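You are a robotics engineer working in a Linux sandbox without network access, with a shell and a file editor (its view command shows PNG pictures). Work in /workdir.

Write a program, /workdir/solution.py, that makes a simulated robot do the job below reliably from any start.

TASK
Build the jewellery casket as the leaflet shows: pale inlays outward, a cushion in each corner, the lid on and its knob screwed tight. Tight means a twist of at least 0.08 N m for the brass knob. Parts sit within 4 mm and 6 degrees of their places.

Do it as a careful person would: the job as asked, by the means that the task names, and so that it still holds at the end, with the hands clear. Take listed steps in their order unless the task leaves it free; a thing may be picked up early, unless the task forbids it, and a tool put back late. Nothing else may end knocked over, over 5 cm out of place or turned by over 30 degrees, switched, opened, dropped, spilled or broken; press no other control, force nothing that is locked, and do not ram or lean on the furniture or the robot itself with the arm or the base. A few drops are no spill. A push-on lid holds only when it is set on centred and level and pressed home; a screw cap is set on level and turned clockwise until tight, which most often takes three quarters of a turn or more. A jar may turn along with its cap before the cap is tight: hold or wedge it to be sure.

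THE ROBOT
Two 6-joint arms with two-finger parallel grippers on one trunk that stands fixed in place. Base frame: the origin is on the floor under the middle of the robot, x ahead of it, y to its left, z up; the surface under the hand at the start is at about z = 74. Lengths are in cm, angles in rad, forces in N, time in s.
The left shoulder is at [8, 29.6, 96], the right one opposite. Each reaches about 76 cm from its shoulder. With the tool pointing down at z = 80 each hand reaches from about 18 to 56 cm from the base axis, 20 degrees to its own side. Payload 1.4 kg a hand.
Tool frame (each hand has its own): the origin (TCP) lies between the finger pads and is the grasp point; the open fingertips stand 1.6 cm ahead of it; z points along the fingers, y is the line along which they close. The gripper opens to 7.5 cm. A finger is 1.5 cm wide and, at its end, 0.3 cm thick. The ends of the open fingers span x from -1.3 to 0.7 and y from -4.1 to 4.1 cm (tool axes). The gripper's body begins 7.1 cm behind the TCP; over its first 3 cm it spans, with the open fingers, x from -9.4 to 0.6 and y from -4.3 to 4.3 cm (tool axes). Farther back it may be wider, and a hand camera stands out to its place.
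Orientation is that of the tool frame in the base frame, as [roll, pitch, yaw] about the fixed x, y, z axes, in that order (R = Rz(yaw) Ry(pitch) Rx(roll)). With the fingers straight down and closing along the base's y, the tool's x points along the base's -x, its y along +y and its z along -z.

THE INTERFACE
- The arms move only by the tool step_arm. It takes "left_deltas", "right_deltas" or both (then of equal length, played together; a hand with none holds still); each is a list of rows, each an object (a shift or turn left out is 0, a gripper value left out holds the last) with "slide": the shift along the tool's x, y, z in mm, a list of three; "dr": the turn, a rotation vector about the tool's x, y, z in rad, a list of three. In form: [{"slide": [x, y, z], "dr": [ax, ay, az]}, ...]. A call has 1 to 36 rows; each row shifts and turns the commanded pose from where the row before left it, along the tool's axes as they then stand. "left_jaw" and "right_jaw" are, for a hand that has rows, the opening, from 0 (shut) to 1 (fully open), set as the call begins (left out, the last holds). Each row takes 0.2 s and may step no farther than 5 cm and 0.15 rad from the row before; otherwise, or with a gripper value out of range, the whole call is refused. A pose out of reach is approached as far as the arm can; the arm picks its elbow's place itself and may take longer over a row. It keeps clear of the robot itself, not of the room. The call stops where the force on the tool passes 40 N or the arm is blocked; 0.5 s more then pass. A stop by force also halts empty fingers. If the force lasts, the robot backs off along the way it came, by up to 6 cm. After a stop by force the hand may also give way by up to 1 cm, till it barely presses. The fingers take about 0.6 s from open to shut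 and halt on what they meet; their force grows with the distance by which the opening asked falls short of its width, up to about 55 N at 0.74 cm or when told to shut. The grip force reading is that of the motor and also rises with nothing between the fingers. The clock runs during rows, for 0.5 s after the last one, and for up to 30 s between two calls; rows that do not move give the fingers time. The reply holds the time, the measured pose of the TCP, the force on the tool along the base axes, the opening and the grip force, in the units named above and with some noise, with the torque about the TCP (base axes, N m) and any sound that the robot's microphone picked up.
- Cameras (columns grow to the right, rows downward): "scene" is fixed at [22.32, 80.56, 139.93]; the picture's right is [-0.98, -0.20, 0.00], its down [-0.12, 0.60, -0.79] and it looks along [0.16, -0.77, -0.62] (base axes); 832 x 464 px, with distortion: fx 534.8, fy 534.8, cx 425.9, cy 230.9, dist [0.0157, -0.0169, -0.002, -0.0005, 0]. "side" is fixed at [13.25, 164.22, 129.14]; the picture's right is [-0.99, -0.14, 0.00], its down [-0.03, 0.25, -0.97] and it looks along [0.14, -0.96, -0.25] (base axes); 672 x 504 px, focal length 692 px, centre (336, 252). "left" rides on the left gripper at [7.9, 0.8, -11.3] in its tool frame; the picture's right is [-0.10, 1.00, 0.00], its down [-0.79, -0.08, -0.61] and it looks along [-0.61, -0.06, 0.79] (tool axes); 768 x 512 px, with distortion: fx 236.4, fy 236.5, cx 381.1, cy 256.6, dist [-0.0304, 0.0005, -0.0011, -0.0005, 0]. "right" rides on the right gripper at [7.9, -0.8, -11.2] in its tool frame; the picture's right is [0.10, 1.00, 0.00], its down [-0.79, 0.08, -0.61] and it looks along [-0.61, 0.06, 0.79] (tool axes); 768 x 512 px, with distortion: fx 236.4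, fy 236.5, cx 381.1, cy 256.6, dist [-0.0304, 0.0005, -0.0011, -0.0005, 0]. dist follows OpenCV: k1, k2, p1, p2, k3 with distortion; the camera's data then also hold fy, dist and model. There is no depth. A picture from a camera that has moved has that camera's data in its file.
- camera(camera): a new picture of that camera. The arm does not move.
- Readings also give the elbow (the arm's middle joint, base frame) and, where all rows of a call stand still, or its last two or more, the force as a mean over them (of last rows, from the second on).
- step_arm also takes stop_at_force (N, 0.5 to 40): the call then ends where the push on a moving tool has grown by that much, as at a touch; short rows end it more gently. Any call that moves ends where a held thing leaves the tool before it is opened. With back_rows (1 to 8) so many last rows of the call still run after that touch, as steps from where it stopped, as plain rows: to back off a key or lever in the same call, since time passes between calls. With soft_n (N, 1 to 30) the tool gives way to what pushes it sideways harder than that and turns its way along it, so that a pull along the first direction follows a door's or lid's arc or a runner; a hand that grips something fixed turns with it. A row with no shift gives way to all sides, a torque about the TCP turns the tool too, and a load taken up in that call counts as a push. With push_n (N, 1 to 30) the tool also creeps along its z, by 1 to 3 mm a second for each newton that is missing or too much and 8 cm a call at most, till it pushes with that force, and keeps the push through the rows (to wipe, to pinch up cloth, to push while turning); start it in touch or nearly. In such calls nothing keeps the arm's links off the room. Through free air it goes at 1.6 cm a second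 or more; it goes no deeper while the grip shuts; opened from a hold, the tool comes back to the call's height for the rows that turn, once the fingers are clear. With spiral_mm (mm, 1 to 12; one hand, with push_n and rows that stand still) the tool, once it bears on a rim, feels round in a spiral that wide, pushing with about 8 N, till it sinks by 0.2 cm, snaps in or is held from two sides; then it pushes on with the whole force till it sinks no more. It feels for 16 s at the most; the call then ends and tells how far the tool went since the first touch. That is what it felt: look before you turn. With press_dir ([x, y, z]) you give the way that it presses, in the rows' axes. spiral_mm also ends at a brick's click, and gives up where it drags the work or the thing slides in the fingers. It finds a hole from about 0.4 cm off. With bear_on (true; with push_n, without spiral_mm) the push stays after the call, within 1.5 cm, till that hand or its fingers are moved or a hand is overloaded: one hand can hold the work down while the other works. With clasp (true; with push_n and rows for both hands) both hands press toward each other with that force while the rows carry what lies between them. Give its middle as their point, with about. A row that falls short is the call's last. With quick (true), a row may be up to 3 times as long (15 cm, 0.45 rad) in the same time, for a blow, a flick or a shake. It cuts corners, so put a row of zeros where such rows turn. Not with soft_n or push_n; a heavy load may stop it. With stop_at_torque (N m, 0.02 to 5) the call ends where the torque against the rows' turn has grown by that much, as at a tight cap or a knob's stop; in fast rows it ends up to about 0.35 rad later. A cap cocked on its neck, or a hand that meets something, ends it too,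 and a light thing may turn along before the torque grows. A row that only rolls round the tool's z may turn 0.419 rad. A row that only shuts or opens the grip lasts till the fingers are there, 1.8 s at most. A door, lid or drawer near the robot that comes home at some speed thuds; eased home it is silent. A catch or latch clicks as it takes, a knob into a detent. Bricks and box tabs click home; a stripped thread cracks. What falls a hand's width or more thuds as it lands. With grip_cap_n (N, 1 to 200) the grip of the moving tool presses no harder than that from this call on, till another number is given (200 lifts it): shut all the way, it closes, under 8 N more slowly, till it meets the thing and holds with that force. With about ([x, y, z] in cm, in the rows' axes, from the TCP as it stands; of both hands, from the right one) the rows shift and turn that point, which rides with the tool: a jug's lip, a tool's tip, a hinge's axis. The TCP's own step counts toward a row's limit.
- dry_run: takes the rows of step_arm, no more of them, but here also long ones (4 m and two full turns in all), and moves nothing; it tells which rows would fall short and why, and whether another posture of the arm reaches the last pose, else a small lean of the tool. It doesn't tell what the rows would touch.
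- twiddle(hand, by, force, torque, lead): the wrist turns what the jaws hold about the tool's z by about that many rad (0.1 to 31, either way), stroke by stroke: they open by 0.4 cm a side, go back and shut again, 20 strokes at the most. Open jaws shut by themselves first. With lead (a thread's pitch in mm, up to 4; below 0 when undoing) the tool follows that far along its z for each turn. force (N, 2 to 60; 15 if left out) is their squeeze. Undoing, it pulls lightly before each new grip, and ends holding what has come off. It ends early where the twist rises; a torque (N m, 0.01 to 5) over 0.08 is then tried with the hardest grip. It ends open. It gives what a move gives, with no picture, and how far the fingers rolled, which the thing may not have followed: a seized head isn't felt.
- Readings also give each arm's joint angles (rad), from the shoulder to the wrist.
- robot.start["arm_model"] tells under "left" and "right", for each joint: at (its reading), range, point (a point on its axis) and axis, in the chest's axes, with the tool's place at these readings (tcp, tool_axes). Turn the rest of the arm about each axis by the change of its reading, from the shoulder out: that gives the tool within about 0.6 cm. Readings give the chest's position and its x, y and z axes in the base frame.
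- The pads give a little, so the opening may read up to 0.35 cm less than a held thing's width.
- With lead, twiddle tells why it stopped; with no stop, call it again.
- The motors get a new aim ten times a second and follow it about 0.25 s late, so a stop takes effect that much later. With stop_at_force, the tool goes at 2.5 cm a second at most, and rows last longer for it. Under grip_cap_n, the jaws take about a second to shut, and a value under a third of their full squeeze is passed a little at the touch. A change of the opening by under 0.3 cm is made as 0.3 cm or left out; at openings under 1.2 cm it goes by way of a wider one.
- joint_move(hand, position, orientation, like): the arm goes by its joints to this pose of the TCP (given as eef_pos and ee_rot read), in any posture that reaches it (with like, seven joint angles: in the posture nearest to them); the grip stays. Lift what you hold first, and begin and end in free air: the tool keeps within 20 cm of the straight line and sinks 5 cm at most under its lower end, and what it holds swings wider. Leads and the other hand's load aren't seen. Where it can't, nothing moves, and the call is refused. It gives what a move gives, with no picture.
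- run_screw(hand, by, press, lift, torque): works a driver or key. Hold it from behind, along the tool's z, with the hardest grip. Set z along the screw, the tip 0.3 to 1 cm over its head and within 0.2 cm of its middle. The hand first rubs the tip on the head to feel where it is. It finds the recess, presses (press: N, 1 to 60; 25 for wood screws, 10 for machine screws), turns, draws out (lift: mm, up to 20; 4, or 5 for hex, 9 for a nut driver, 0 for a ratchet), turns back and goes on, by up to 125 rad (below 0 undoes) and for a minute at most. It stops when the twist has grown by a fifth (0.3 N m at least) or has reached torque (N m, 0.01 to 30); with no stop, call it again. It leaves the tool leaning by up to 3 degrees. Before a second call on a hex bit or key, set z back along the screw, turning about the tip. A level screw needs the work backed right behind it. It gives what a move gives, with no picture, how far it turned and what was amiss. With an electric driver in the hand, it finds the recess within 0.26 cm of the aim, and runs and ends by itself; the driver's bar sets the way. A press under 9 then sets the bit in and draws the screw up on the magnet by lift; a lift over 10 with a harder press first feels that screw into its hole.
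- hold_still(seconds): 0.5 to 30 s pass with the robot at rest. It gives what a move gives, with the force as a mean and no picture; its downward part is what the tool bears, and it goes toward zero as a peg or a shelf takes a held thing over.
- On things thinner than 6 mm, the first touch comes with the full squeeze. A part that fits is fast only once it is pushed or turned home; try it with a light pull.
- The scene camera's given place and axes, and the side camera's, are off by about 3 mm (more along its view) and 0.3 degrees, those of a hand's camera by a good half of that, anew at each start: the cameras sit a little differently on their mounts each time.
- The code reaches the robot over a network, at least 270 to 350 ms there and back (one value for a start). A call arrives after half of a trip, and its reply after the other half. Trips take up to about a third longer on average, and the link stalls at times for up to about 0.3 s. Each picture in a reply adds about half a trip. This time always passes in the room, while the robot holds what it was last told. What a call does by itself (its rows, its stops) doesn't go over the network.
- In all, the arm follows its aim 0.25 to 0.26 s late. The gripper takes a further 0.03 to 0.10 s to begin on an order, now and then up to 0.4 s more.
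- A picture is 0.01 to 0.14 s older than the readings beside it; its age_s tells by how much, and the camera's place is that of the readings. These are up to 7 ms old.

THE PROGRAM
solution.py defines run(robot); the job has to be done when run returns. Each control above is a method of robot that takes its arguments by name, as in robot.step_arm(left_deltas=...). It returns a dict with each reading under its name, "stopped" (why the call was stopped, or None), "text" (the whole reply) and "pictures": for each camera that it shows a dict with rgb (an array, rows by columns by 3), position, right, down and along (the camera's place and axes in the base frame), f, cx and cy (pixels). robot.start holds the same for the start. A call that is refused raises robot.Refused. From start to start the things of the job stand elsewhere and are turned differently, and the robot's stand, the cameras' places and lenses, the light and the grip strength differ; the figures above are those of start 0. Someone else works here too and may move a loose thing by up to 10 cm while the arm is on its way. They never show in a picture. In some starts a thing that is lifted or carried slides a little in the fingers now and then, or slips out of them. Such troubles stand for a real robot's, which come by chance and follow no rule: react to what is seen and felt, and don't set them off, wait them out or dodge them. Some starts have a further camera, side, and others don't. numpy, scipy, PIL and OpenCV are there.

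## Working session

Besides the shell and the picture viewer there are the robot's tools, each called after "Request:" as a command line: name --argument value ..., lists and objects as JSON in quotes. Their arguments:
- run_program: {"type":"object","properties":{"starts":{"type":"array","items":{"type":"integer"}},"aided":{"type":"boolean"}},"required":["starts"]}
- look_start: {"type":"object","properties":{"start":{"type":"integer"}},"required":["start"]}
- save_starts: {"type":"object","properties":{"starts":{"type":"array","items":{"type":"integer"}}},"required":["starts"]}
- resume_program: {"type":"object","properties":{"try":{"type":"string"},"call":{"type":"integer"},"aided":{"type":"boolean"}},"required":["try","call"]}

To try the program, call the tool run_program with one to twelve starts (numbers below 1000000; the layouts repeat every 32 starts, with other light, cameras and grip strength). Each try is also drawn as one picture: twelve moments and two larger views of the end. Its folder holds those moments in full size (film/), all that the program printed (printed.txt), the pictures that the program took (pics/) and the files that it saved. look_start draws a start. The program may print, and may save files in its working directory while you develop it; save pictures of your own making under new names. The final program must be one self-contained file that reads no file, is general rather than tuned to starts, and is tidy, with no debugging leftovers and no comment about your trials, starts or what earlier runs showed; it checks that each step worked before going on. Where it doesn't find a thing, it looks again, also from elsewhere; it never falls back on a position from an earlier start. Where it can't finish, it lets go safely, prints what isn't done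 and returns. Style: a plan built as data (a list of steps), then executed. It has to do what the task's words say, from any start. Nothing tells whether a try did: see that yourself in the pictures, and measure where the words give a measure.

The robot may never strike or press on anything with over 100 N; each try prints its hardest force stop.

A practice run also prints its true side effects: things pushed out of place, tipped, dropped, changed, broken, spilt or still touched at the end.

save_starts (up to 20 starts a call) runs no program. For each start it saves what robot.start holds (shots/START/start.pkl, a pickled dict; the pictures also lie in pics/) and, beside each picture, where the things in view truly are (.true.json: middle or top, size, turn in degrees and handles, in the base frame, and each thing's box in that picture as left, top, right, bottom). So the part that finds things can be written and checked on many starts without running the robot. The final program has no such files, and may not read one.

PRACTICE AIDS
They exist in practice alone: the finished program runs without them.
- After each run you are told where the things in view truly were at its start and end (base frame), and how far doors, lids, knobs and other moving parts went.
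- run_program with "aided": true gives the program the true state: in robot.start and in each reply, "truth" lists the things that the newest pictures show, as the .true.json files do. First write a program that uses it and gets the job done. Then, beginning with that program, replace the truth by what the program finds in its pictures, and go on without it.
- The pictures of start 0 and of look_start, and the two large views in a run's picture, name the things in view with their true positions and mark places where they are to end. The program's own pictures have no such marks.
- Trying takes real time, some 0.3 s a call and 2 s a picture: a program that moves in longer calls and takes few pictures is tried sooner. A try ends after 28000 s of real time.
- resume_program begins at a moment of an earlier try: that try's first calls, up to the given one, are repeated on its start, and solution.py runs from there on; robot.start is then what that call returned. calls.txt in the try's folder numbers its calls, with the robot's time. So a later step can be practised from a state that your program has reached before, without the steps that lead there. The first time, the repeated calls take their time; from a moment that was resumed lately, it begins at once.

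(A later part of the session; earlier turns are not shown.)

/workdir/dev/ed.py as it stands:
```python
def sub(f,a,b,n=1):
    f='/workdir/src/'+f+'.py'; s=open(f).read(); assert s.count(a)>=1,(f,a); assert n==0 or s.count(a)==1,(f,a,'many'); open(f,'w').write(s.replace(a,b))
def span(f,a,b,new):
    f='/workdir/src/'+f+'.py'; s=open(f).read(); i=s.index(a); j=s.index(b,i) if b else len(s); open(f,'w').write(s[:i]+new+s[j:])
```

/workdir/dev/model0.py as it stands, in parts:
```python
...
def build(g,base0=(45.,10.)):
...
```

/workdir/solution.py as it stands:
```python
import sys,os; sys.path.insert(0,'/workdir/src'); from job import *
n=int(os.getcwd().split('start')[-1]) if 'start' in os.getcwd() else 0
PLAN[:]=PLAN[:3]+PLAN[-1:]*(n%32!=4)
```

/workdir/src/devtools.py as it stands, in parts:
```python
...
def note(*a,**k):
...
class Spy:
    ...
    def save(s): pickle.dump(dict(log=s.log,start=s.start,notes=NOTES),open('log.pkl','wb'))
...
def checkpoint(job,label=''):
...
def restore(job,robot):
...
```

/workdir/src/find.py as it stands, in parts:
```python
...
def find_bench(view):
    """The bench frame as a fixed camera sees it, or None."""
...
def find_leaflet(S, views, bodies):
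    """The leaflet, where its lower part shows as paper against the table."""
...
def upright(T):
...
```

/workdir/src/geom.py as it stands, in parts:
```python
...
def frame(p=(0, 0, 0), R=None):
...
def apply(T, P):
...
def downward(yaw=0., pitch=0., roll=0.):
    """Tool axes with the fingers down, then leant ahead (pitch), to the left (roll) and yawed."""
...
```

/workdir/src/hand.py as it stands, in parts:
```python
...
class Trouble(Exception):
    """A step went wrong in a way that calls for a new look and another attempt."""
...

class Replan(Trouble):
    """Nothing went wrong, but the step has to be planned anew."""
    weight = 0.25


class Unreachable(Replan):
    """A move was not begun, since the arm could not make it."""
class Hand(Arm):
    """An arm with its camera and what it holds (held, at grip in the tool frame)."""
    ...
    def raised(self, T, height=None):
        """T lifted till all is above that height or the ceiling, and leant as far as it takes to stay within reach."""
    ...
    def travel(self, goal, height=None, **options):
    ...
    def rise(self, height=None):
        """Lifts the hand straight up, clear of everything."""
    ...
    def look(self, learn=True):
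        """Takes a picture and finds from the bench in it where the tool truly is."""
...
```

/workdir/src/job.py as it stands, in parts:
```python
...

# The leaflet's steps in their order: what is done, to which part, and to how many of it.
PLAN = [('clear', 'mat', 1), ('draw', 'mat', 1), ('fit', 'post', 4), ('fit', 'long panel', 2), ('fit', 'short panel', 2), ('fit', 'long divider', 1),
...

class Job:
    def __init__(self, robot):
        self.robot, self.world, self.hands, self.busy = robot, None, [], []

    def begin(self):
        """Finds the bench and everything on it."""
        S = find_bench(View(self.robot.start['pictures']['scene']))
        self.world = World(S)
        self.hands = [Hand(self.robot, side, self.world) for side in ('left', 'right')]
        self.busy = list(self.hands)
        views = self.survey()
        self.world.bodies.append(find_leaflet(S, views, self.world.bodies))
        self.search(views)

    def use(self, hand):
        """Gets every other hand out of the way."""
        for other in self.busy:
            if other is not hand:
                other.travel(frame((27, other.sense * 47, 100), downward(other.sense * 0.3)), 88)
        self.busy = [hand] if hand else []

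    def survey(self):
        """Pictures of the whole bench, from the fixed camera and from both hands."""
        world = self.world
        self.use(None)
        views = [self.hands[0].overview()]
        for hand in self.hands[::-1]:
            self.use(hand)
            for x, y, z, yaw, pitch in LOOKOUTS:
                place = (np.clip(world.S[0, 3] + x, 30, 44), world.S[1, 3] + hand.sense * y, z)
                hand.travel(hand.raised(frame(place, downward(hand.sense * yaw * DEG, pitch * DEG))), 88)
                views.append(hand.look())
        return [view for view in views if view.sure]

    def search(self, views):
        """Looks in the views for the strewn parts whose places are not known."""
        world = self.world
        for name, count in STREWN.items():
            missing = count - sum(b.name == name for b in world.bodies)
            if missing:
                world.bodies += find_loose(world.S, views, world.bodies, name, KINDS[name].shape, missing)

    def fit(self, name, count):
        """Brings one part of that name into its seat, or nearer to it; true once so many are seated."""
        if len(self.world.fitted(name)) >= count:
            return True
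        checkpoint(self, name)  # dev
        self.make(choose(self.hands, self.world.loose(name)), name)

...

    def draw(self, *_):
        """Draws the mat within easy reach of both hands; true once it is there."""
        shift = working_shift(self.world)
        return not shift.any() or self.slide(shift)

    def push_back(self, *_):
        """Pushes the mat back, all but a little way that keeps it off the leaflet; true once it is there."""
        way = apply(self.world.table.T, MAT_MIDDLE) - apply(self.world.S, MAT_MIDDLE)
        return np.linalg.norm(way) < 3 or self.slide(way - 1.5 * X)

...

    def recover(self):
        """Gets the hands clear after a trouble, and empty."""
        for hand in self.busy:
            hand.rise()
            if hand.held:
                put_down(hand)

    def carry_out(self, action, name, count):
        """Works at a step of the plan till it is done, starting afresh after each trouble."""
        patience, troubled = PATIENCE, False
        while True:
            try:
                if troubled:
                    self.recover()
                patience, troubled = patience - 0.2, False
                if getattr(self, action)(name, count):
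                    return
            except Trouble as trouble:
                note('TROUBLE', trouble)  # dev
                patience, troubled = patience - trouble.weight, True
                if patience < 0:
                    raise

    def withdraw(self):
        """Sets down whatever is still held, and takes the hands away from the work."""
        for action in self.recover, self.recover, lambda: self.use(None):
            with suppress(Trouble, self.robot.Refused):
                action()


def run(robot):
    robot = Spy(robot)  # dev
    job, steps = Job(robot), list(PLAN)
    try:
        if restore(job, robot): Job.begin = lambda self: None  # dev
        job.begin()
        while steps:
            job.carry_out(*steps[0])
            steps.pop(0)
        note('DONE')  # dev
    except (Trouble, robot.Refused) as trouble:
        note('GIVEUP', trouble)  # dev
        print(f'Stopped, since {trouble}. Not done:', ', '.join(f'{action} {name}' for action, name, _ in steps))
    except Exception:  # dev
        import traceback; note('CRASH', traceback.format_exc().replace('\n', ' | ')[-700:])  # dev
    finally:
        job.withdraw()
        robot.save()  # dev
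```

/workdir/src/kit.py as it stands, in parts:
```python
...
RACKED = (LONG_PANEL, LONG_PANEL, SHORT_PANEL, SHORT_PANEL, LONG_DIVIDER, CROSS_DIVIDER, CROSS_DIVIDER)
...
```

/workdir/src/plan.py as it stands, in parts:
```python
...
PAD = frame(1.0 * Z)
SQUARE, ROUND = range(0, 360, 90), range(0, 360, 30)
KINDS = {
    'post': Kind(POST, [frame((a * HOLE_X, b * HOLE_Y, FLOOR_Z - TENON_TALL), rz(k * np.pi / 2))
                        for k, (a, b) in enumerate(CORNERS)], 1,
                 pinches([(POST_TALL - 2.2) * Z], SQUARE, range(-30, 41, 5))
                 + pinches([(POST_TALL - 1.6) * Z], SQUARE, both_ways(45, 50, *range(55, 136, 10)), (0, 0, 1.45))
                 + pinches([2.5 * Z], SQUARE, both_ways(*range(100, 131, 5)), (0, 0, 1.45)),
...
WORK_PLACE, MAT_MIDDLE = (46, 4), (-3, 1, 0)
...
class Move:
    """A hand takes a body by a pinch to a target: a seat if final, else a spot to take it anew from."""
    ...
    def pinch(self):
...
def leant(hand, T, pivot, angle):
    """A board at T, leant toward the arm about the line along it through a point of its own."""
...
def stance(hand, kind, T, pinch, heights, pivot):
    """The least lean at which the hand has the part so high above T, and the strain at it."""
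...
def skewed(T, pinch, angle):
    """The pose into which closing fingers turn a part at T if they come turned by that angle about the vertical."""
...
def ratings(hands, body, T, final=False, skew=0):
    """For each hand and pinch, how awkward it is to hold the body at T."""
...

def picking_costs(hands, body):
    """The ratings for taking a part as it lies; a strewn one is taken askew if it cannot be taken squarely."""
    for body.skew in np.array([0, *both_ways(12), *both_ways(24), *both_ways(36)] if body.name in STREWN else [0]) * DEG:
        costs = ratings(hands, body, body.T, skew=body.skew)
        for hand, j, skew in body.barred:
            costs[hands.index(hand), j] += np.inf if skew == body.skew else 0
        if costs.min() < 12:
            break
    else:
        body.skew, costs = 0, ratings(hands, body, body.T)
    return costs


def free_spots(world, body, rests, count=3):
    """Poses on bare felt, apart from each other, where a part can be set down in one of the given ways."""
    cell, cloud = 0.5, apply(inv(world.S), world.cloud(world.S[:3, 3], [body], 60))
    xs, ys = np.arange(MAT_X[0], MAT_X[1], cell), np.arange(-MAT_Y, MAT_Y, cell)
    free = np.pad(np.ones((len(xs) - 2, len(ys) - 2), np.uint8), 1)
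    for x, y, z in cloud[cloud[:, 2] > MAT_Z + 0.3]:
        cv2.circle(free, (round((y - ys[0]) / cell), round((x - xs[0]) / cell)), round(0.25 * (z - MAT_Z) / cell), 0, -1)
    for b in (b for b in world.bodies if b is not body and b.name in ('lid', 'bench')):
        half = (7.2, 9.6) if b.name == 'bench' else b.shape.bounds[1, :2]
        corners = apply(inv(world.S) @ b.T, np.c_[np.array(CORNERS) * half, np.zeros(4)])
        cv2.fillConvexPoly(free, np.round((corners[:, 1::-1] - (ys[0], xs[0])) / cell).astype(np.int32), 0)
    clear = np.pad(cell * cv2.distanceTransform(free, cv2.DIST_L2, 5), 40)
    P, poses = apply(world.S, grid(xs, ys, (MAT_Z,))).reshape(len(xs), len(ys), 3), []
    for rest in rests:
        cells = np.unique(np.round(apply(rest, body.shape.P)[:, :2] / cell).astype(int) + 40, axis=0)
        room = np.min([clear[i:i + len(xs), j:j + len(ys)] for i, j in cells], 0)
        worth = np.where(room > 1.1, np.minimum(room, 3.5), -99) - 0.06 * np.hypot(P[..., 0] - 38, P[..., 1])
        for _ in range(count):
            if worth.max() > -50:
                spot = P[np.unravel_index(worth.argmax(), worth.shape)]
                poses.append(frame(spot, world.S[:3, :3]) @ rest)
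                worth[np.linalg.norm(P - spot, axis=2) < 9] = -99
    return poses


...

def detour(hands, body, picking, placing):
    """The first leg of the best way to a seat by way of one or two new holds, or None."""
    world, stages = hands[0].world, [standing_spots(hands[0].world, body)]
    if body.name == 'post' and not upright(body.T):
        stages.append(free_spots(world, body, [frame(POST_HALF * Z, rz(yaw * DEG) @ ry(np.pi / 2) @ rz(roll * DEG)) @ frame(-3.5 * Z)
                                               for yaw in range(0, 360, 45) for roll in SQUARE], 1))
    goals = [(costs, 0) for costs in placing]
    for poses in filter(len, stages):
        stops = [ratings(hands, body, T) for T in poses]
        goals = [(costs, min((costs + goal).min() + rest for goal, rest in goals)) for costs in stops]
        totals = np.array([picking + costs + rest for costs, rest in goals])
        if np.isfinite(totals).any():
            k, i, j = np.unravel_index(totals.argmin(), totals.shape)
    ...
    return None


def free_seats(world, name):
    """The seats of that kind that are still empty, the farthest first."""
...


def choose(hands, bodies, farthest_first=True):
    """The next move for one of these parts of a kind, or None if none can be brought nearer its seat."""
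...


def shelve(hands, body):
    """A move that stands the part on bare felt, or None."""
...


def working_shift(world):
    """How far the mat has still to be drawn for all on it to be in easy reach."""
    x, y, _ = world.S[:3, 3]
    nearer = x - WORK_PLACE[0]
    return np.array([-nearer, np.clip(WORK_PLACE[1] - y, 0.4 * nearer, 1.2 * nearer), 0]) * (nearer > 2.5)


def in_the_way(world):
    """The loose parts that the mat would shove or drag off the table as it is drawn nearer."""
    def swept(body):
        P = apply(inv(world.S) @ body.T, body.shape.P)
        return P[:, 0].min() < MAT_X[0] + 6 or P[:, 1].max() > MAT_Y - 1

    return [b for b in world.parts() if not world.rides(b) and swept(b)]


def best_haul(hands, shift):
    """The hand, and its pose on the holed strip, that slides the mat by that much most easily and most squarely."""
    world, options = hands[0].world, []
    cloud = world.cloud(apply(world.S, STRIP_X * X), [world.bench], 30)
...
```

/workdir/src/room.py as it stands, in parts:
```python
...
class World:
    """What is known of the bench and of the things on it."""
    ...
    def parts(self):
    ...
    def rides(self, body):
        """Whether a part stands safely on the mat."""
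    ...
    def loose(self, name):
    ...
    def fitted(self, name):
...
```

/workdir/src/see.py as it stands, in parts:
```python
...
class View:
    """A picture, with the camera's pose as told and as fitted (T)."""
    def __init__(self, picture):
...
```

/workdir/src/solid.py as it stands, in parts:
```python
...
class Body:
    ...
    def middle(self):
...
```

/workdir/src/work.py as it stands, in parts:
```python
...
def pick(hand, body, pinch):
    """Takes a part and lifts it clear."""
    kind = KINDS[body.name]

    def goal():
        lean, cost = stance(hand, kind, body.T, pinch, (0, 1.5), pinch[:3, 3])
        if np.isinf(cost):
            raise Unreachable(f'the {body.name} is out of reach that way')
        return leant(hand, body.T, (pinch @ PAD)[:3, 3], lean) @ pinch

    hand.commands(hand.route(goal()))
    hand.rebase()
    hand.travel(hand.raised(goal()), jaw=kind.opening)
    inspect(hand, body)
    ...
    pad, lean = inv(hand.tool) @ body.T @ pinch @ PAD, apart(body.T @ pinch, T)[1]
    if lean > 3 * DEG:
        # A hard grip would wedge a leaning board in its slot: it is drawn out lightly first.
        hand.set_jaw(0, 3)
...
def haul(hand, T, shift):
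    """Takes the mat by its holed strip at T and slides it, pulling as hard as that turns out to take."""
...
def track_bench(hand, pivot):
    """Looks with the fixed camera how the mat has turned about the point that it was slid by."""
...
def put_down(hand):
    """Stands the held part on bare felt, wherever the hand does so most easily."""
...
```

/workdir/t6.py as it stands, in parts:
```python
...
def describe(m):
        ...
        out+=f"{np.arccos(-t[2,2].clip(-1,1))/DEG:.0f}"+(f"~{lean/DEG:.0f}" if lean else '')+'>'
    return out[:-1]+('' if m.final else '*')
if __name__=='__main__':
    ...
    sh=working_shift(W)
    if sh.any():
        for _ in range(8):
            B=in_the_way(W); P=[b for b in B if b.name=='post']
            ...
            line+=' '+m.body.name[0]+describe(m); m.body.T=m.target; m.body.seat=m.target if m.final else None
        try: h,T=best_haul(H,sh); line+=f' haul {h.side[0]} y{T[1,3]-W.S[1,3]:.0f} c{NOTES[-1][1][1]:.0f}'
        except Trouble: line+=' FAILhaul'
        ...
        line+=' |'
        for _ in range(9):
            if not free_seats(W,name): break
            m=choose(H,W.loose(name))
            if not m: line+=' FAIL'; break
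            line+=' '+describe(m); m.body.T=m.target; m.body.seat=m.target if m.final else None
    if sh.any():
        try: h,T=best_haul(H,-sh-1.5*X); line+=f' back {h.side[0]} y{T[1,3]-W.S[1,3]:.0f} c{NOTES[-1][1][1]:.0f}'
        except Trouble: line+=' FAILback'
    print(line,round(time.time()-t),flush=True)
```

```bash
cd /workdir/dev; python - <<'E'
from ed import *
span('plan',"def picking_costs(","def free_spots(",'''def picking_costs(hands, body):
    """The ratings for taking a part as it lies; a strewn one is taken askew if it cannot well be taken squarely."""
    best = None
    for skew in np.array((0, -12, 12, -24, 24, -36, 36) if body.name in STREWN else (0,)) * DEG:
        costs = ratings(hands, body, body.T, skew=skew) + 8 * abs(skew)
        for hand, j in body.barred:
            costs[hands.index(hand), j] = np.inf
        if best is None or costs.min() < best.min():
            best, body.skew = costs, skew
        if best.min() < 9:
            break
    return best


''')
span('plan',"def detour(","def free_seats(",'''def lying_spots(world, post):
    """Poses of a fallen post on bare felt with the same face up."""
    roll = max(SQUARE, key=lambda angle: (post.T[:3, :3] @ rz(-angle * DEG))[2] @ -X)
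    return free_spots(world, post, [frame(POST_HALF * Z, rz(yaw * DEG) @ ry(np.pi / 2) @ rz(roll * DEG)) @ frame(-3.5 * Z)
                                    for yaw in range(0, 360, 30)])


def detour(hands, body, picking, placing):
    """The first leg of the best way to a seat by way of one or two new holds, or None."""
    world, goals = hands[0].world, [(costs, 0) for costs in placing]
    for spots in (standing_spots, lying_spots)[:1 + (body.name == 'post' and not upright(body.T))]:
        poses = spots(world, body)
        stops = [ratings(hands, body, T) for T in poses]
        goals += [(costs, min((costs + goal).min() + rest for goal, rest in goals) + 3) for costs in stops]
        totals = np.array([picking + costs + rest for costs, rest in goals[len(goals) - len(poses):]])
        if np.isfinite(totals).any():
            k, i, j = np.unravel_index(totals.argmin(), totals.shape)
            return Move(hands[i], body, j, poses[k], False)
    return None


''')
span('plan',"def choose(","def shelve(",'''def choose(hands, bodies):
    """The next move for one of these parts of a kind, or None if none can be brought nearer its seat."""
    if not bodies:
        return None
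    world, name = hands[0].world, bodies[0].name
    turns = [frame(R=rz(2 * np.pi * k / KINDS[name].turns)) for k in range(KINDS[name].turns)]
    seats = [[T @ turn for turn in turns] for T in free_seats(world, name)]
    picking = np.array([picking_costs(hands, body) for body in bodies])
    placing = np.array([[ratings(hands, bodies[0], T, True) for T in turned_ways] for turned_ways in seats])
    totals = placing[:, None] + picking[None, :, None]
    best = totals.min((2, 3, 4))
    stuck = np.isinf(picking).all((1, 2))
    pairs = zip(*linear_sum_assignment(np.minimum(best, 25) + 25 * stuck))
    for s, b in sorted(pairs, key=lambda pair: best[pair] < 25 or upright(bodies[pair[1]].T)):
        note('choose', name, s, b, best)  # dev
        if best[s, b] < 25:
            k, i, j = np.unravel_index(totals[s, b].argmin(), totals[s, b].shape)
            return Move(hands[i], bodies[b], j, seats[s][k], True)
        move = None if stuck[b] else detour(hands, bodies[b], picking[b], placing[s])
        if move:
            return move
    return None


''')
span('plan',"def working_shift(","def best_haul(",'''def working_shift(world):
    """How far the mat has still to be slid for all on it to be in easy reach."""
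    x, y, _ = world.S[:3, 3]
    nearer = x - WORK_PLACE[0]
    if nearer < -4.5:
        return 2.8 * X
    return np.array([-nearer, np.clip(WORK_PLACE[1] - y, 0.4 * nearer, 1.2 * nearer), 0]) * (nearer > 2.5)


def in_the_way(world, shift):
    """The loose parts that the mat would shove or drag off the table as it slides by that much."""
    def swept(body):
        x, y, _ = apply(inv(world.S) @ body.T, body.shape.P).T
        return shift[0] < 0 and (x.min() < MAT_X[0] + 6 or y.max() > MAT_Y - 1) or shift[0] > 0 and x.max() > MAT_X[1]

    return [b for b in world.parts() if not world.rides(b) and swept(b)]


''')
sub('work',"""    kind = KINDS[body.name]

    def goal():
        lean, cost = stance(hand, kind, body.T, pinch, (0, 1.5), pinch[:3, 3])
        if np.isinf(cost):
            raise Unreachable(f'the {body.name} is out of reach that way')
        return leant(hand, body.T, (pinch @ PAD)[:3, 3], lean) @ pinch
""","""    kind = KINDS[body.name]

    def goal():
        pose = skewed(body.T, pinch, body.skew)
        lean, cost = stance(hand, kind, pose, pinch, (0, 1.5), pinch[:3, 3])
        if np.isinf(cost):
            raise Unreachable(f'the {body.name} is out of reach that way')
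        return leant(hand, pose, (pinch @ PAD)[:3, 3], lean) @ pinch
""")
sub('work',"hand.travel(hand.raised(goal()), jaw=kind.opening)","hand.travel(hand.raised(goal()), jaw=kind.opening + 2 * abs(body.skew))")
sub('work',"    if lean > 3 * DEG:\n","    if kind.thin and lean > 3 * DEG:\n")
s=open('/workdir/t6.py').read()
i=s.index("        for _ in range(8):"); j=s.index("        try: h,T=best_haul(H,sh)")
s=s[:i]+"""        for _ in range(9):
            m=choose(H,W.loose('post'))
            if not m: break
            line+=' '+describe(m); m.body.T=m.target; m.body.seat=m.target if m.final else None
        for _ in range(8):
            B=in_the_way(W,sh)
            if not B: break
            m=shelve(H,B[0])
            if not m: line+=' FAILclear'; break
            line+=' '+m.body.name[0]+describe(m); m.body.T=m.target; m.body.seat=m.target if m.final else None
"""+s[j:]
s=s.replace("    if sh.any():\n        try: h,T=best_haul(H,-sh","    if np.linalg.norm(sh)>3:\n        try: h,T=best_haul(H,-sh")
s=s.replace("return out[:-1]+","return out[:-1]+(f's{m.body.skew/DEG:.0f}' if m.body.skew else '')+")
open('/workdir/t6.py','w').write(s)
E
cd ..; OMP_NUM_THREADS=1 python t6.py 6 9 20 & OMP_NUM_THREADS=1 python t6.py 21 24 7; wait
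```

```text
6 [45.  0.] | R26>20* L20>20 R15>15 R35>55 R0>0 | L30>30 L10>10 | L30>30 L10>10 | L10>10 | L10>10 L10>10 | L8>20 R12>20 L8>10 R0>0 | R15>15 | L20>20 28
21 [50.  0.] R20>20 L35>35* R45>45* L25>25 L5>5 R5>5 cR10>20* cR30>10* haul r y9 c2 [46.  4.] | | L20>20 L0>0 | L20>20 L10>10 | L10>10 | L10>10 L10>10 | L10>10 R20>20 L10>10 R10>10 | R20>20 | L20>20 back l y9 c3 44
9 [45. -5.] | L29>5* R45>45* L25>25 R5>5 L0>0 R0>0 | L30~2>30~4 L10>10 | L40>40 L10>10 | L20>20 | L20>20 L10>10 | R20>20 R0>0 R10>10 R7>10 | R10>10 | R20>20 35
24 [40. 10.] L0>0s-36 L10>10 L0>0 R5>5 haul l y2 c0 [43. 10.] | | L10>10 L0>0 | L10>10 L0>0 | L0>0 | L10>10 L10>10 | L0>0 L40>40 L20>20 R10>10 | R25>25 | L20>20 21
20 [ 55. -10.] R25>25 R15>15 R10>10 cR19>10* haul l y9 c2 [46.  1.] | FAIL | L20>20 L10>10 | L30>30 L10>10 | L10>10 | L10>10 L10>10 | L10>10 R10>10 R20>20 R0>0 | R15>15 | L20>20 back l y9 c2 19
7 [45. 10.] | R10>10* L25>25 L25>25 L45>45 R5>5 | L10>10 L0>0 | L10>10 L0>0 | L0>0 | L10>10 L10>10 | L10>10 R12>20 L0>0 R10>10 | R25>25 | L20>20 27
```

```bash
cd /workdir/dev; python - <<'E'
from ed import *
span('job',"# The leaflet's steps","class Job:",'''# What is done, to which part, and to how many of it: the leaflet's steps in their order, with the mat slid
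# within easy reach once the posts stand, and slid back at the end.
PLAN = [('secure', 'post', 4), ('clear', 'mat', 1), ('draw', 'mat', 1), ('fit', 'post', 4),
        ('fit', 'long panel', 2), ('fit', 'short panel', 2), ('fit', 'long divider', 1), ('fit', 'cross divider', 2),
        ('fit', 'cushion', 4), ('fit', 'lid', 1), ('fit', 'knob', 1), ('tighten', 'knob', 1),
        ('fit', 'lid with knob', 1), ('push_back', 'mat', 1)]
# The actions that only make the others easier: the job goes on if one of them fails.
AIDS = ('secure', 'draw')
# Where each hand looks over its side of the bench from: x, y from the base, z, yaw and pitch.
LOOKOUTS = np.array([(-14, 22, 98, 0, 0), (-9, 24, 93, -75, 0), (-14, 4, 94, 15, 10), (-6, 2, 92, -60, 5)])
# How they are varied from one survey to the next.
ELSEWHERE = np.array([(0, 0, 0, 0, 0), (5, 8, -1, 20, 10), (-4, -3, 2, -20, -5)])
# How much trouble one step may take before it is given up.
PATIENCE = 8


''')
span('job',"    def __init__(self, robot):","    def use(",'''    def __init__(self, robot):
        self.robot, self.world, self.hands, self.busy, self.surveys = robot, None, [], [], 0

    def begin(self):
        """Finds the bench and everything on it."""
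        for _ in range(3):
            S = find_bench(View(self.robot.camera(camera='scene')['pictures']['scene']))
            if S is not None:
                break
        else:
            raise Trouble('the mat is not found')
        self.world = World(S)
        self.hands = [Hand(self.robot, side, self.world) for side in ('left', 'right')]
        self.busy = list(self.hands)
        views = self.survey()
        self.world.bodies.append(find_leaflet(S, views, self.world.bodies))
        self.search(views)

''')
span('job',"        for hand in self.hands[::-1]:","    def search(",'''        for hand in self.hands[::-1]:
            self.use(hand)
            for x, y, z, yaw, pitch in LOOKOUTS + ELSEWHERE[self.surveys % len(ELSEWHERE)]:
                place = (np.clip(world.S[0, 3] + x, 30, 44), world.S[1, 3] + hand.sense * y, z)
                with suppress(Unreachable):
                    hand.travel(hand.raised(frame(place, downward(hand.sense * yaw * DEG, pitch * DEG))), 88)
                    views.append(hand.look())
        self.surveys += 1
        return [view for view in views if view.sure]

''')
span('job',"    def fit(self","    def draw(",'''    def miss(self, name):
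        """Forgets what was known of the loose parts of that name, and searches the bench anew."""
        for body in self.world.loose(name):
            body.barred = []
            if name in STREWN:
                self.world.bodies.remove(body)
        self.search(self.survey())
        raise Missing(f'no {name} is found that a hand can bring to its place')

    def make(self, move):
        """Carries a move out."""
        note('move', move.hand.side, move.body.middle(), move.target[:3, 3], move.final, move.body.skew / DEG, 'tool', Rotation.from_matrix((move.target @ move.pinch)[:3, :3] @ DOWN).as_euler('xyz') / DEG)  # dev
        self.use(move.hand)
        try:
            pick(move.hand, move.body, move.pinch)
            place(move)
        except Unreachable:
            move.body.barred.append((move.hand, move.grasp))
            raise

    def fit(self, name, count):
        """Brings one part of that name into its seat, or nearer to it; true once so many are seated."""
        if len(self.world.fitted(name)) >= count:
            return True
        checkpoint(self, name)  # dev
        self.make(choose(self.hands, self.world.loose(name)) or self.miss(name))

    def secure(self, name, count):
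        """Seats one part that would topple on the sliding mat; true once no more can be seated as the mat lies."""
        world = self.world
        if len(world.fitted(name) + world.loose(name)) < count:
            self.search(self.survey())
        checkpoint(self, name)  # dev
        move = choose(self.hands, world.loose(name))
        return not move or self.make(move)

    def clear(self, *_):
        """Takes one part out of the way that the mat will slide; true once that way is clear."""
        world = self.world
        if working_shift(world).any() and len(world.parts()) < len(RACKED) + 1 + sum(STREWN.values()):
            self.search(self.survey())
        bodies = in_the_way(world, working_shift(world))
        if not bodies:
            return True
        checkpoint(self, bodies[0].name)  # dev
        self.make(next(filter(None, (shelve(self.hands, body) for body in bodies)), None) or self.miss(bodies[0].name))

    def slide(self, shift):
        """Slides the mat, and searches anew for things that lay against it or may have toppled."""
        world = self.world
        checkpoint(self, 'mat')  # dev
        hand, T = best_haul(self.hands, shift)
        self.use(hand)
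        before = world.S
        unsteady = world.loose('post') + [b for b in world.loose('cushion') if not world.rides(b) and b.T[2, 2] < 0.99]
        try:
            haul(hand, T, shift)
        finally:
            self.use(None)
            track_bench(hand, (T + world.S - before)[:3, 3])
        world.bodies = [b for b in world.bodies if b not in unsteady]
        if unsteady:
            self.search(self.survey())

''')
sub('job',"return np.linalg.norm(way) < 3 or self.slide(way - 1.5 * X)","return np.linalg.norm(way) < 3.3 or self.slide(way - 1.5 * X)")
span('job',"    def carry_out(",None,'''    def carry_out(self, action, name, count):
        """Works at a step of the plan till it is done, starting afresh after each trouble."""
        patience = PATIENCE / (1 + (action in AIDS))
        while patience > 0:
            try:
                self.recover()
                if getattr(self, action)(name, count):
                    return
                patience -= 0.2
            except Trouble as trouble:
                note('TROUBLE', trouble)  # dev
                self.troubled, patience = trouble, patience - trouble.weight
        if action not in AIDS:
            raise self.troubled or Trouble(f'the {name} takes too many moves')

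    def withdraw(self):
        """Sets down whatever is still held, leaves the mat where it was, and takes the hands away from the work."""
        for action in self.recover, lambda: self.world and self.carry_out(*PLAN[-1]), lambda: self.use(None):
            with suppress(Trouble, self.robot.Refused):
                action()


def run(robot):
    robot = Spy(robot)  # dev
    job, steps = Job(robot), list(PLAN)
    try:
        if restore(job, robot): Job.begin = lambda self: None  # dev
        job.begin()
        while steps:
            job.carry_out(*steps[0])
            steps.pop(0)
        note('DONE')  # dev
    except (Trouble, robot.Refused) as trouble:
        note('GIVEUP', trouble)  # dev
        job.troubled = trouble
        print(f'Stopped, since {trouble}. Not done:', ', '.join(f'{action} {name}' for action, name, _ in steps))
    except Exception:  # dev
        import traceback; note('CRASH', traceback.format_exc().replace('\\n', ' | ')[-700:])  # dev
    finally:
        job.withdraw()
        robot.save()  # dev
''')
sub('job',"""        self.robot, self.world, self.hands, self.busy, self.surveys = robot, None, [], [], 0
""","""        self.robot, self.world, self.hands, self.busy = robot, None, [], []
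        self.surveys, self.troubled = 0, None
""")
span('job',"    def recover(self):","    def carry_out(",'''    def recover(self):
        """Gets the hands clear and empty, if there has been a trouble."""
        for hand in self.busy if self.troubled else ():
            hand.rise()
            if hand.held:
                put_down(hand)
        self.troubled = None

''')
sub('hand','''class Replan(Trouble):''','''class Missing(Trouble):
    """A part is not found, or not where a hand can take it."""
    weight = 2


class Replan(Trouble):''')
E
cat ../src/see.py
```

```text
from functools import cached_property
import cv2
from kit import *

# ---------------------------------------------------------------- fitting the model to pictures

# Slices through a finger in the tool frame: z, least x, greatest x, inner y, outer y.
FINGER = np.array([(1.6, -0.5, 0.7, 0.0, 0.3), (0.0, -2.0, 0.8, 0.07, 0.87), (-2.0, -4.0, 0.85, 0.16, 1.66),
                   (-4.3, -8.5, 1.0, 0.26, 2.76), (-6.9, -9.2, 0.7, 0.3, 2.8)])


class View:
    """A picture, with the camera's pose as told and as fitted (T)."""

    def __init__(self, picture):
        self.rgb = np.asarray(picture['rgb'], np.uint8)
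        self.h, self.w = self.rgb.shape[:2]
        self.f = np.array([picture['f'], picture.get('fy', picture['f'])])
        self.c = np.array([picture['cx'], picture['cy']])
        self.dist = np.array(picture.get('dist', np.zeros(5)), float)
        U, _, V = np.linalg.svd(np.stack([picture['right'], picture['down'], picture['along']], 1))
        self.told = self.T = frame(picture['position'], U @ V)
        self.mask, self.sure = np.zeros((self.h, self.w), bool), True

    def pixels(self, C):
        """Pixels of points given in the camera's frame."""
        xy = np.clip(C[..., :2] / np.maximum(C[..., 2:], 1e-3), -2.6, 2.6)
        x, y = xy[..., 0], xy[..., 1]
        k1, k2, p1, p2, k3 = self.dist
        r = x * x + y * y
        g = 1 + r * (k1 + r * (k2 + r * k3))
        return np.stack([x * g + 2 * p1 * x * y + p2 * (r + 2 * x * x),
                         y * g + p1 * (r + 2 * y * y) + 2 * p2 * x * y], -1) * self.f + self.c

    def project(self, P):
        return self.pixels(apply(inv(self.T), P))

    def rays(self, uv):
        C = np.ones((len(uv), 3))
        C[:, :2] = (uv - self.c) / self.f
        for _ in range(4):
            C[:, :2] += (uv - self.pixels(C)) / self.f
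        return C @ self.T[:3, :3].T

    def shows(self, P, margin=3):
        """Which points lie inside the picture and off the masked part."""
        C = apply(inv(self.T), P)
        uv = self.pixels(C)
        spread = np.linalg.norm(C[:, :2] / np.maximum(C[:, 2:], 1e-3) * self.f / (self.w, self.h), axis=1)
        ok = ((C[:, 2] > 2) & (spread < 0.9) & (uv > margin).all(1)
              & (uv < (self.w - 1 - margin, self.h - 1 - margin)).all(1))
        u, v = np.round(uv[ok]).astype(int).T
        ok[ok] = ~self.mask[v, u]
        return ok

    @cached_property
    def colours(self):
        return self.rgb.astype(np.float32)

    @cached_property
    def yellowness(self):
        """A grey picture in which brass is light, whatever it mirrors."""
        ratio = cv2.medianBlur((self.colours[..., 1] + 10) / (self.colours[..., 2] + 10), 3)
        return np.dstack([50 * ratio.clip(0.5, 2.2) - 12] * 3)

    def sample(self, uv, image=None):
        uv, image = uv.astype(np.float32), self.colours if image is None else image
        return cv2.remap(image, uv[..., 0], uv[..., 1], cv2.INTER_LINEAR, borderMode=cv2.BORDER_REPLICATE)

    def mask_out(self, solids, margin):
        """Masks convex solids, each given by its corners."""
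        mask = self.mask.astype(np.uint8)
        for P in solids:
            cv2.fillConvexPoly(mask, cv2.convexHull(np.round(self.project(P)).astype(np.int32)), 1)
        self.mask = cv2.dilate(mask, np.ones((margin, margin))) > 0


def gripper_solids(gap):
    """The corners of the convex pieces of the fingers and the gripper's body, in the tool frame."""
    solids = [grid((-9, 1.0), (-5, 5), (-7.5, -5.7)), grid((-8, 0.8), (-3.6, 3.6), (-13, -7))]
    for side in (-1, 1):
        rings = [grid(s[1:3], side * (gap / 2 + s[3:]), s[:1]) for s in FINGER]
        solids += [np.vstack(pair) for pair in zip(rings, rings[1:])]
    return solids


def tone(colour):
    """Log brightness and red-green balance: what edges are told by."""
    level = np.log(colour + 12)
    return np.stack([level.mean(-1), 2.5 * (level[..., 1] - level[..., 0])], -1)


def outline(view, skins):
    """Evenly spread points and directions along the outline that convex skins have in a view."""
    points, directions = [], []
    hulls = [P[cv2.convexHull(view.project(P).astype(np.float32), returnPoints=False)[:, 0]] for P in skins]
    for P in hulls:
        D = np.roll(P, -1, 0) - P
        ends = np.r_[0, np.cumsum(np.linalg.norm(D, axis=1))]
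        at = np.interp(np.arange(0.1, ends[-1], 0.3 / len(skins)), ends, np.arange(len(ends)))
        i = at.astype(int)
        rim = P[i] + (at - i)[:, None] * D[i]
        others = [view.project(other).astype(np.float32) for other in hulls if other is not P]
        free = [all(cv2.pointPolygonTest(other, uv, False) < 0 for other in others) for uv in view.project(rim).tolist()]
        points.append(rim[free])
        directions.append(unit(D[i])[free])
    return np.vstack(points), np.vstack(directions)


def visible_edges(view, bodies, wanted, room=2.0):
    """Edge points of the wanted bodies that show a clean step, with their normals and that step."""
    rounded = bool(wanted[0].shape.skins)
    if rounded:
        P, D = outline(view, [apply(wanted[0].T, skin) for skin in wanted[0].shape.skins])
        bodies = [b for b in bodies if b is not wanted[0]]
    else:
        P = np.vstack([apply(b.T, b.shape.P) for b in wanted])
        D = np.vstack([b.shape.D @ b.T[:3, :3].T for b in wanted])
    eye = view.T[:3, 3]
    i = np.flatnonzero(view.shows(P))
    rays = P[i] - eye
    i = i[cast(bodies, eye, rays)[0] > 1 - (0.3 if rounded else 0.03) / np.linalg.norm(rays, axis=1)]
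    uv = view.project(P[i])
    normal = unit(view.project(P[i] + 0.01 * D[i]) - uv)[:, ::-1] * (1, -1)
    if wanted[0].shape is KNOB:
        return P[i], normal, np.tile((-0.4, 0.), (len(i), 1))
    probes = uv[:, None] + np.array([-room, -0.25, 0.25, room])[:, None] * normal[:, None]
    _, mat, _, N = cast(bodies, eye, view.rays(probes.reshape(-1, 2)))
    mat, N = mat.reshape(-1, 4), N.reshape(-1, 4, 3)
    if rounded:
        mat[:, :2], N[:, :2] = wanted[0].shape.mat[0], 0.5 * Z
    even = ((mat[:, ::2] == mat[:, 1::2]) & (np.abs(N[:, ::2] - N[:, 1::2]).sum(2) < 0.3)).all(1)
    shade = tone(COLOURS[mat[:, 1:3]] * (0.55 + 0.45 * N[:, 1:3, 2:].clip(-0.5, 1)))
    step = shade[:, 1] - shade[:, 0]
    ok = even & (np.linalg.norm(step, axis=1) > 0.2) & ((mat != UNKNOWN).all(1) | (not wanted[0].firm))
    return P[i][ok], normal[ok], step[ok]


def find_edges(view, P, normal, step, reach):
    """Searches along each normal for the expected step; gives its pixel and a weight."""
    def profile(at, offsets):
        line = at[:, None] + offsets[:, None] * normal[:, None]
        return sum(view.sample(line + a * normal[:, None, ::-1] * (-1, 1)) for a in (-1.2, 0, 1.2)) / 3

    if not len(P):
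        return np.zeros((0, 2)), np.zeros(0)
    pitch, k = (0.5, 3) if reach < 9 else (1.0, 2)
    n = round(reach / pitch) + k + 1
    offsets, at = np.arange(-n, n + 1) * pitch, view.project(P)
    tones = tone(profile(at, offsets))
    rise, e = tones[:, 2 * k:] - tones[:, :-2 * k], unit(step)[:, None]
    score = (rise * e).sum(2) - 0.4 * np.abs(rise[..., 0] * e[..., 1] - rise[..., 1] * e[..., 0])
    offsets, peak = offsets[k:-k], np.zeros(score.shape, bool)
    peak[:, 1:-1] = (score[:, 1:-1] >= score[:, :-2]) & (score[:, 1:-1] > score[:, 2:])
    worth = np.minimum(score / np.linalg.norm(step, axis=1)[:, None], 1) * np.exp(-0.5 * (offsets / reach) ** 2)
    worth = np.where(peak & (score > 0.12), worth, 0)
    at, worth = at + offsets[worth.argmax(1), None] * normal, worth.max(1)
    near = np.arange(-5, 6) * 0.5
    for _ in range(2 if reach < 9 else 0):
        c = profile(at, near)
        w = np.maximum((np.diff(c, axis=1) * (c[:, 8] - c[:, 2])[:, None]).sum(2), 0) ** 2 * np.hanning(12)[1:-1]
        at = at + ((w * (near[1:] - 0.25)).sum(1) / (w.sum(1) + 1e-9))[:, None] * normal
    return at, np.where(worth > 0.2, np.minimum(1.5 * worth, 1), 0)


def tones_across(view, body, P, normal, shifts):
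    """For each shift of a body's edge points, the tones at two pixels on either side of each."""
    line = view.project(P + shifts[:, None])[:, :, None] + np.array([-2, -1, 1, 2])[:, None] * normal[:, None]
    image = view.yellowness if body.shape is KNOB else view.colours
    return tone(view.sample(line.reshape(len(shifts), -1, 2), image)).reshape(len(shifts), -1, 4, 2)


def align_brass(knob, views, bodies, root, prior):
    """Shifts the knob till its outline best parts yellow from less yellow; root weighs its way from the prior."""
    for step in (0.1, 0.03):
        shifts = grid(*[np.arange(-4, 5) * step] * 3)
        total = -0.3 * ((apply(inv(prior), knob.T[:3, 3] + shifts) @ root[:, :3].T) ** 2).sum(1)
        for view in views:
            P, normal, _ = visible_edges(view, bodies, [knob])
            if len(P):
                level = tones_across(view, knob, P, normal, shifts)[..., 0]
                total += (level @ (0.5, 0.5, -0.5, -0.5)).clip(-0.3, 0.45).sum(1)
        knob.T = shifted(knob.T, shifts[total.argmax()])


def align(thing, views, bodies, wanted, sigma, reaches, prior=None):
    """Moves thing (a view, or the one wanted body) till the wanted edges lie on those in the views.

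    sigma is how far it may be from the prior along and about its own axes, as six numbers or as a
    root of their covariance. Gives the share of edge points that match, and how many do.
    """
    prior = thing.T if prior is None else prior
    root = np.linalg.inv(np.diag(sigma) if np.ndim(sigma) == 1 else sigma)
    if wanted[0].shape is KNOB:
        return align_brass(thing, views, bodies, root, prior)

    def misses(T):
        out = []
        for view, (P, normal, at) in zip(views, found):
            to_camera = inv(T) if thing is view else inv(view.T) @ T @ inv(start)
            out.append(((view.pixels(apply(to_camera, P)) - at) * normal).sum(1))
        return np.concatenate(out)

    for reach in reaches:
        start, found, weight = thing.T, [], []
        for view in views:
            P, normal, step = visible_edges(view, bodies, wanted)
            at, w = find_edges(view, P, normal, step, reach)
            found.append((P, normal, at))
            weight.append(w)
        weight = np.concatenate([[], *weight])
        if weight.sum() < 4:
            return 0., 0
        for scale in (reach / 2, reach / 3, reach / 5, max(reach / 8, 0.4)):
            r = misses(thing.T)
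            J = np.stack([(misses(moved(thing.T, 1e-4 * d)) - r) / 1e-4 for d in np.eye(6)], 1)
            w = weight / (1 + (r / scale) ** 2) ** 2 / max(scale, 0.7) ** 2
            off = twist(np.eye(4), inv(prior) @ thing.T)
            thing.T = moved(thing.T, -np.linalg.solve(J.T @ (J * w[:, None]) + root.T @ root,
                                                      J.T @ (w * r) + root.T @ root @ off))
    matched = (np.abs(misses(thing.T)) < 1) & (weight > 0)
    return matched.mean(), matched.sum()


def agreement(body, views, bodies, shifts=np.zeros((1, 3))):
    """For each shift, how many more of a body's edge points the views bear out than not; and how many they show."""
    total, count = np.zeros(len(shifts)), 0
    for view in views:
        P, normal, step = visible_edges(view, bodies, [body], 1.5)
        if len(P):
            tones = tones_across(view, body, P, normal, shifts)
            rise = ((tones[:, :, 2:] - tones[:, :, :2]) * unit(step)[:, None]).sum(3).max(2)
            total += (np.clip(rise / (0.6 * np.linalg.norm(step, axis=1).clip(0, 0.6)), -0.3, 1) - 0.45).sum(1)
            count += len(P)
    return total, count


def merit(body, views, bodies):
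    """About 0.3 for a body that is where the views show it, and below zero for one that is not."""
    score, count = agreement(body, views, bodies)
    return score[0] / (count + 20)


def best_fit(body, views, bodies, starts, shifts, sigma, tries=3):
    """Fits a body from the most promising of some poses, each tried with all the shifts; gives its merit."""
    tried, fits = [], []
    for body.T in starts:
        scores, _ = agreement(body, views, bodies, shifts)
        tried.append((scores.max(), shifted(body.T, shifts[scores.argmax()])))
    for _, body.T in sorted(tried, key=lambda fit: -fit[0])[:tries]:
        align(body, views, bodies, [body], sigma, (5, 3, 2))
        fits.append((agreement(body, views, bodies)[0], body.T))
    body.T = max(fits, key=lambda fit: fit[0])[1]
    return merit(body, views, bodies)


def felt_and_velvet(view):
    """How green and how red each pixel is, each from 0 to 1."""
    r, g, b = np.moveaxis(np.log(cv2.GaussianBlur(view.colours, (0, 0), 1.2) + 6), -1, 0)
    return np.dstack([np.minimum(g - r + 0.03, g - b - 0.05) / 0.08, (r - 2 * g + b - 0.5) / 0.2]).clip(0, 1)


def aim_roughly(view, bodies, span=0.14):
    """Turns the camera till felt and velvet lie where the picture has them."""
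    uv = grid(np.arange(4, view.w, 9), np.arange(4, view.h, 9))
    rays = view.rays(uv[~view.mask[uv[:, 1], uv[:, 0]]].astype(float))
    length, mat, _, _ = cast(bodies, view.T[:3, 3], rays)
    known = (mat != UNKNOWN) & (length < 90)
    if known.sum() < 50:
        return
    P = (view.T[:3, 3] + length[:, None] * rays)[known]
    want = np.stack([np.where(mat[known] == FELT, 1, -1), np.where(mat[known] == VELVET, 2, -1)], 1)
    maps = np.dstack([cv2.GaussianBlur(felt_and_velvet(view), (0, 0), 3), np.ones((view.h, view.w))])
    maps[view.mask] = 0
    maps = np.pad(maps[1:-1, 1:-1], ((1, 1), (1, 1), (0, 0))).astype(np.float32)

    def score(T):
        m = view.sample(view.pixels(apply(inv(T), P))[None], maps)[0]
        return ((2 * m[:, :2] - m[:, 2:]) * want).sum() / max(m[:, 2].sum(), 0.7 * len(P))

    for step, n in ((span / 3, 3), (span / 7, 1), (span / 14, 1)):
        turns = grid(*[np.arange(-n, n + 1) * step] * 3)
        view.T = max((moved(view.T, np.r_[0, 0, 0, turn]) for turn in turns), key=score)
```

```bash
cd /workdir/dev; python - <<'E'
from ed import *
sub('job',"AIDS = ('secure', 'draw')","AIDS = ('secure', 'clear', 'draw')")
sub('job',"""        return not shift.any() or self.slide(shift)""","""        return not shift.any() or in_the_way(self.world, shift) or self.slide(shift)""")
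sub('job','''"""Draws the mat within easy reach of both hands; true once it is there."""''','''"""Draws the mat within easy reach of both hands; true once it is there, or if its way is not clear."""''')
E
cd ..; cat > build.py <<'E'
"""Joins src/*.py into one self-contained file: build.py [out]"""
import re,sys
ORDER='geom solid kit see find arm room hand plan work job'.split()
HEAD='''"""Builds the jewellery casket as its leaflet shows, with two soft arms and their cameras.

A model of the kit is fitted to the pictures: that finds the parts, and tells where each hand truly is.
PLAN, near the end of this file, lists the steps; Job carries them out and checks each one.
"""
'''
imports,body=set(),[]
for m in ORDER:
    lines=[]
    for l in open(f'/workdir/src/{m}.py').read().split('\n'):
        if l.rstrip().endswith('# dev'): continue
        if re.match(r'(from \S+ )?import ',l):
            if not re.match(r'from (%s|devtools) '%'|'.join(ORDER),l): imports.add(l)
            continue
        lines.append(l)
    body.append('\n'.join(lines).strip('\n'))
std=sorted(l for l in imports if not re.search('numpy|scipy|cv2',l)); third=sorted(imports-set(std),key=lambda l:(l.startswith('from'),l))
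text=HEAD+'\n'.join(std)+'\n\n'+'\n'.join(third)+'\n\n'+'\n\n\n'.join(body)+'\n'
open(sys.argv[1] if len(sys.argv)>1 else '/workdir/solution.py','w').write(text)
compile(text,'solution','exec'); print(len(text.split('\n')),'lines')
E
python build.py v/built.py; head -30 v/built.py; python -m pyflakes v/built.py 2>&1 | head; echo "import sys; sys.path.insert(0,'/workdir/src'); from job import *" > solution.py; cat dev/sum.py
```

```text
2239 lines
"""Builds the jewellery casket as its leaflet shows, with two soft arms and their cameras.

A model of the kit is fitted to the pictures: that finds the parts, and tells where each hand truly is.
PLAN, near the end of this file, lists the steps; Job carries them out and checks each one.
"""
from contextlib import suppress
from dataclasses import dataclass, replace
from functools import cached_property
from itertools import islice, product

import cv2
import numpy as np
from scipy.optimize import linear_sum_assignment
from scipy.spatial.transform import Rotation

# ---------------------------------------------------------------- geometry

X, Y, Z = np.eye(3)
DOWN = np.diag([-1., 1., -1.])
DEG = np.pi / 180


def expm(v):
    return Rotation.from_rotvec(v).as_matrix()


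def logm(R):
    return Rotation.from_matrix(R).as_rotvec()


python3.13: No module named pyflakes
"""sum.py run : one line per start: per part  name lean pecks(left) ; troubles"""
import sys,glob,re
for d in sorted(glob.glob(f'/workdir/runs/{sys.argv[1]}_start*'),key=lambda d:int(d.split('start')[-1])):
    s=int(d.split('start')[-1]); out=f'{s}(L{s%32}):'; n=0
    try: lines=open(d+'/notes.txt').read().split('\n')
    except: continue
    for l in lines:
        m=re.match(r'\[(\d+)\] (\S+) ?(.*)',l)
        if not m: continue
        c,k,r=m.groups()
        if k=='CHECKPOINT': name=''.join(w[0] for w in r.split()).upper() if ' ' in r else r[0]; n=0; ck=c; lean=''
        if k=='move': side=r[0]+('' if 'True' in r else '*')
        if k=='insert': x=float(r.split('lean')[1].split()[0]); lean=f'~{x:.0f}' if x else ''
        if k=='landed': n+=1
        if k=='left': out+=f' {name}{side}{n if n else ""}{lean}'
        if k in('TROUBLE','CRASH','GIVEUP','DONE','EVENT'): out+=f'\n    [{ck}-{c}] {k} {name}{side}{n}{lean}: {r[-200:]} |'
    print(out)
```

```bash
cd /workdir; cat > dev/lint.py <<'E'
"""Undefined and unused global names in a built file."""
import sys,symtable,builtins,ast,re
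src=open(sys.argv[1]).read(); top=symtable.symtable(src,'x','exec')
defined={s.get_name() for s in top.get_symbols() if s.is_assigned() or s.is_imported() or s.is_namespace()}
def walk(t):
    for s in t.get_symbols():
        if s.is_referenced() and (s.is_global() or t is top) and s.get_name() not in defined and not hasattr(builtins,s.get_name()): print('undefined',s.get_name(),'in',t.get_name())
        if t.get_type()=='function' and s.is_assigned() and not s.is_referenced() and not s.is_parameter() and s.get_name()!='_' and not any(s.get_name() in [x.get_name() for x in c.get_symbols()] for c in t.get_children()): print('unused local',s.get_name(),'in',t.get_name())
    for c in t.get_children(): walk(c)
walk(top)
names=defined|{n.name for n in ast.walk(ast.parse(src)) if isinstance(n,ast.FunctionDef)}
for n in sorted(names):
    if len(re.findall(r'\b'+n+r'\b',src))<2: print('unused',n)
E
python dev/lint.py v/built.py
```

```text
unused local side in gripper_solids
unused local others in outline
unused local step in find_bench
unused local step in find_leaflet
unused local core in candidates
unused local around in candidates
unused local outer in candidates
unused local middle in resting_poses
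unused local rim in turn_by_grooves
unused local tones in turn_by_grooves
unused local T in route
unused local ball in solids
unused local tall in board
unused local clear in free_spots
unused local roll in lying_spots
unused local turns in choose
unused local T in choose
unused local swept in in_the_way
unused local askew in best_haul
unused local axis in best_stroke
unused local cloud in best_stroke
unused local hand in best_stroke
unused local pinch in best_stroke
unused local axis in poses
unused local count in settle
unused local guess in track_bench
unused local count in track_bench
unused CUSHION_HALF
unused run
unused wrapped
```

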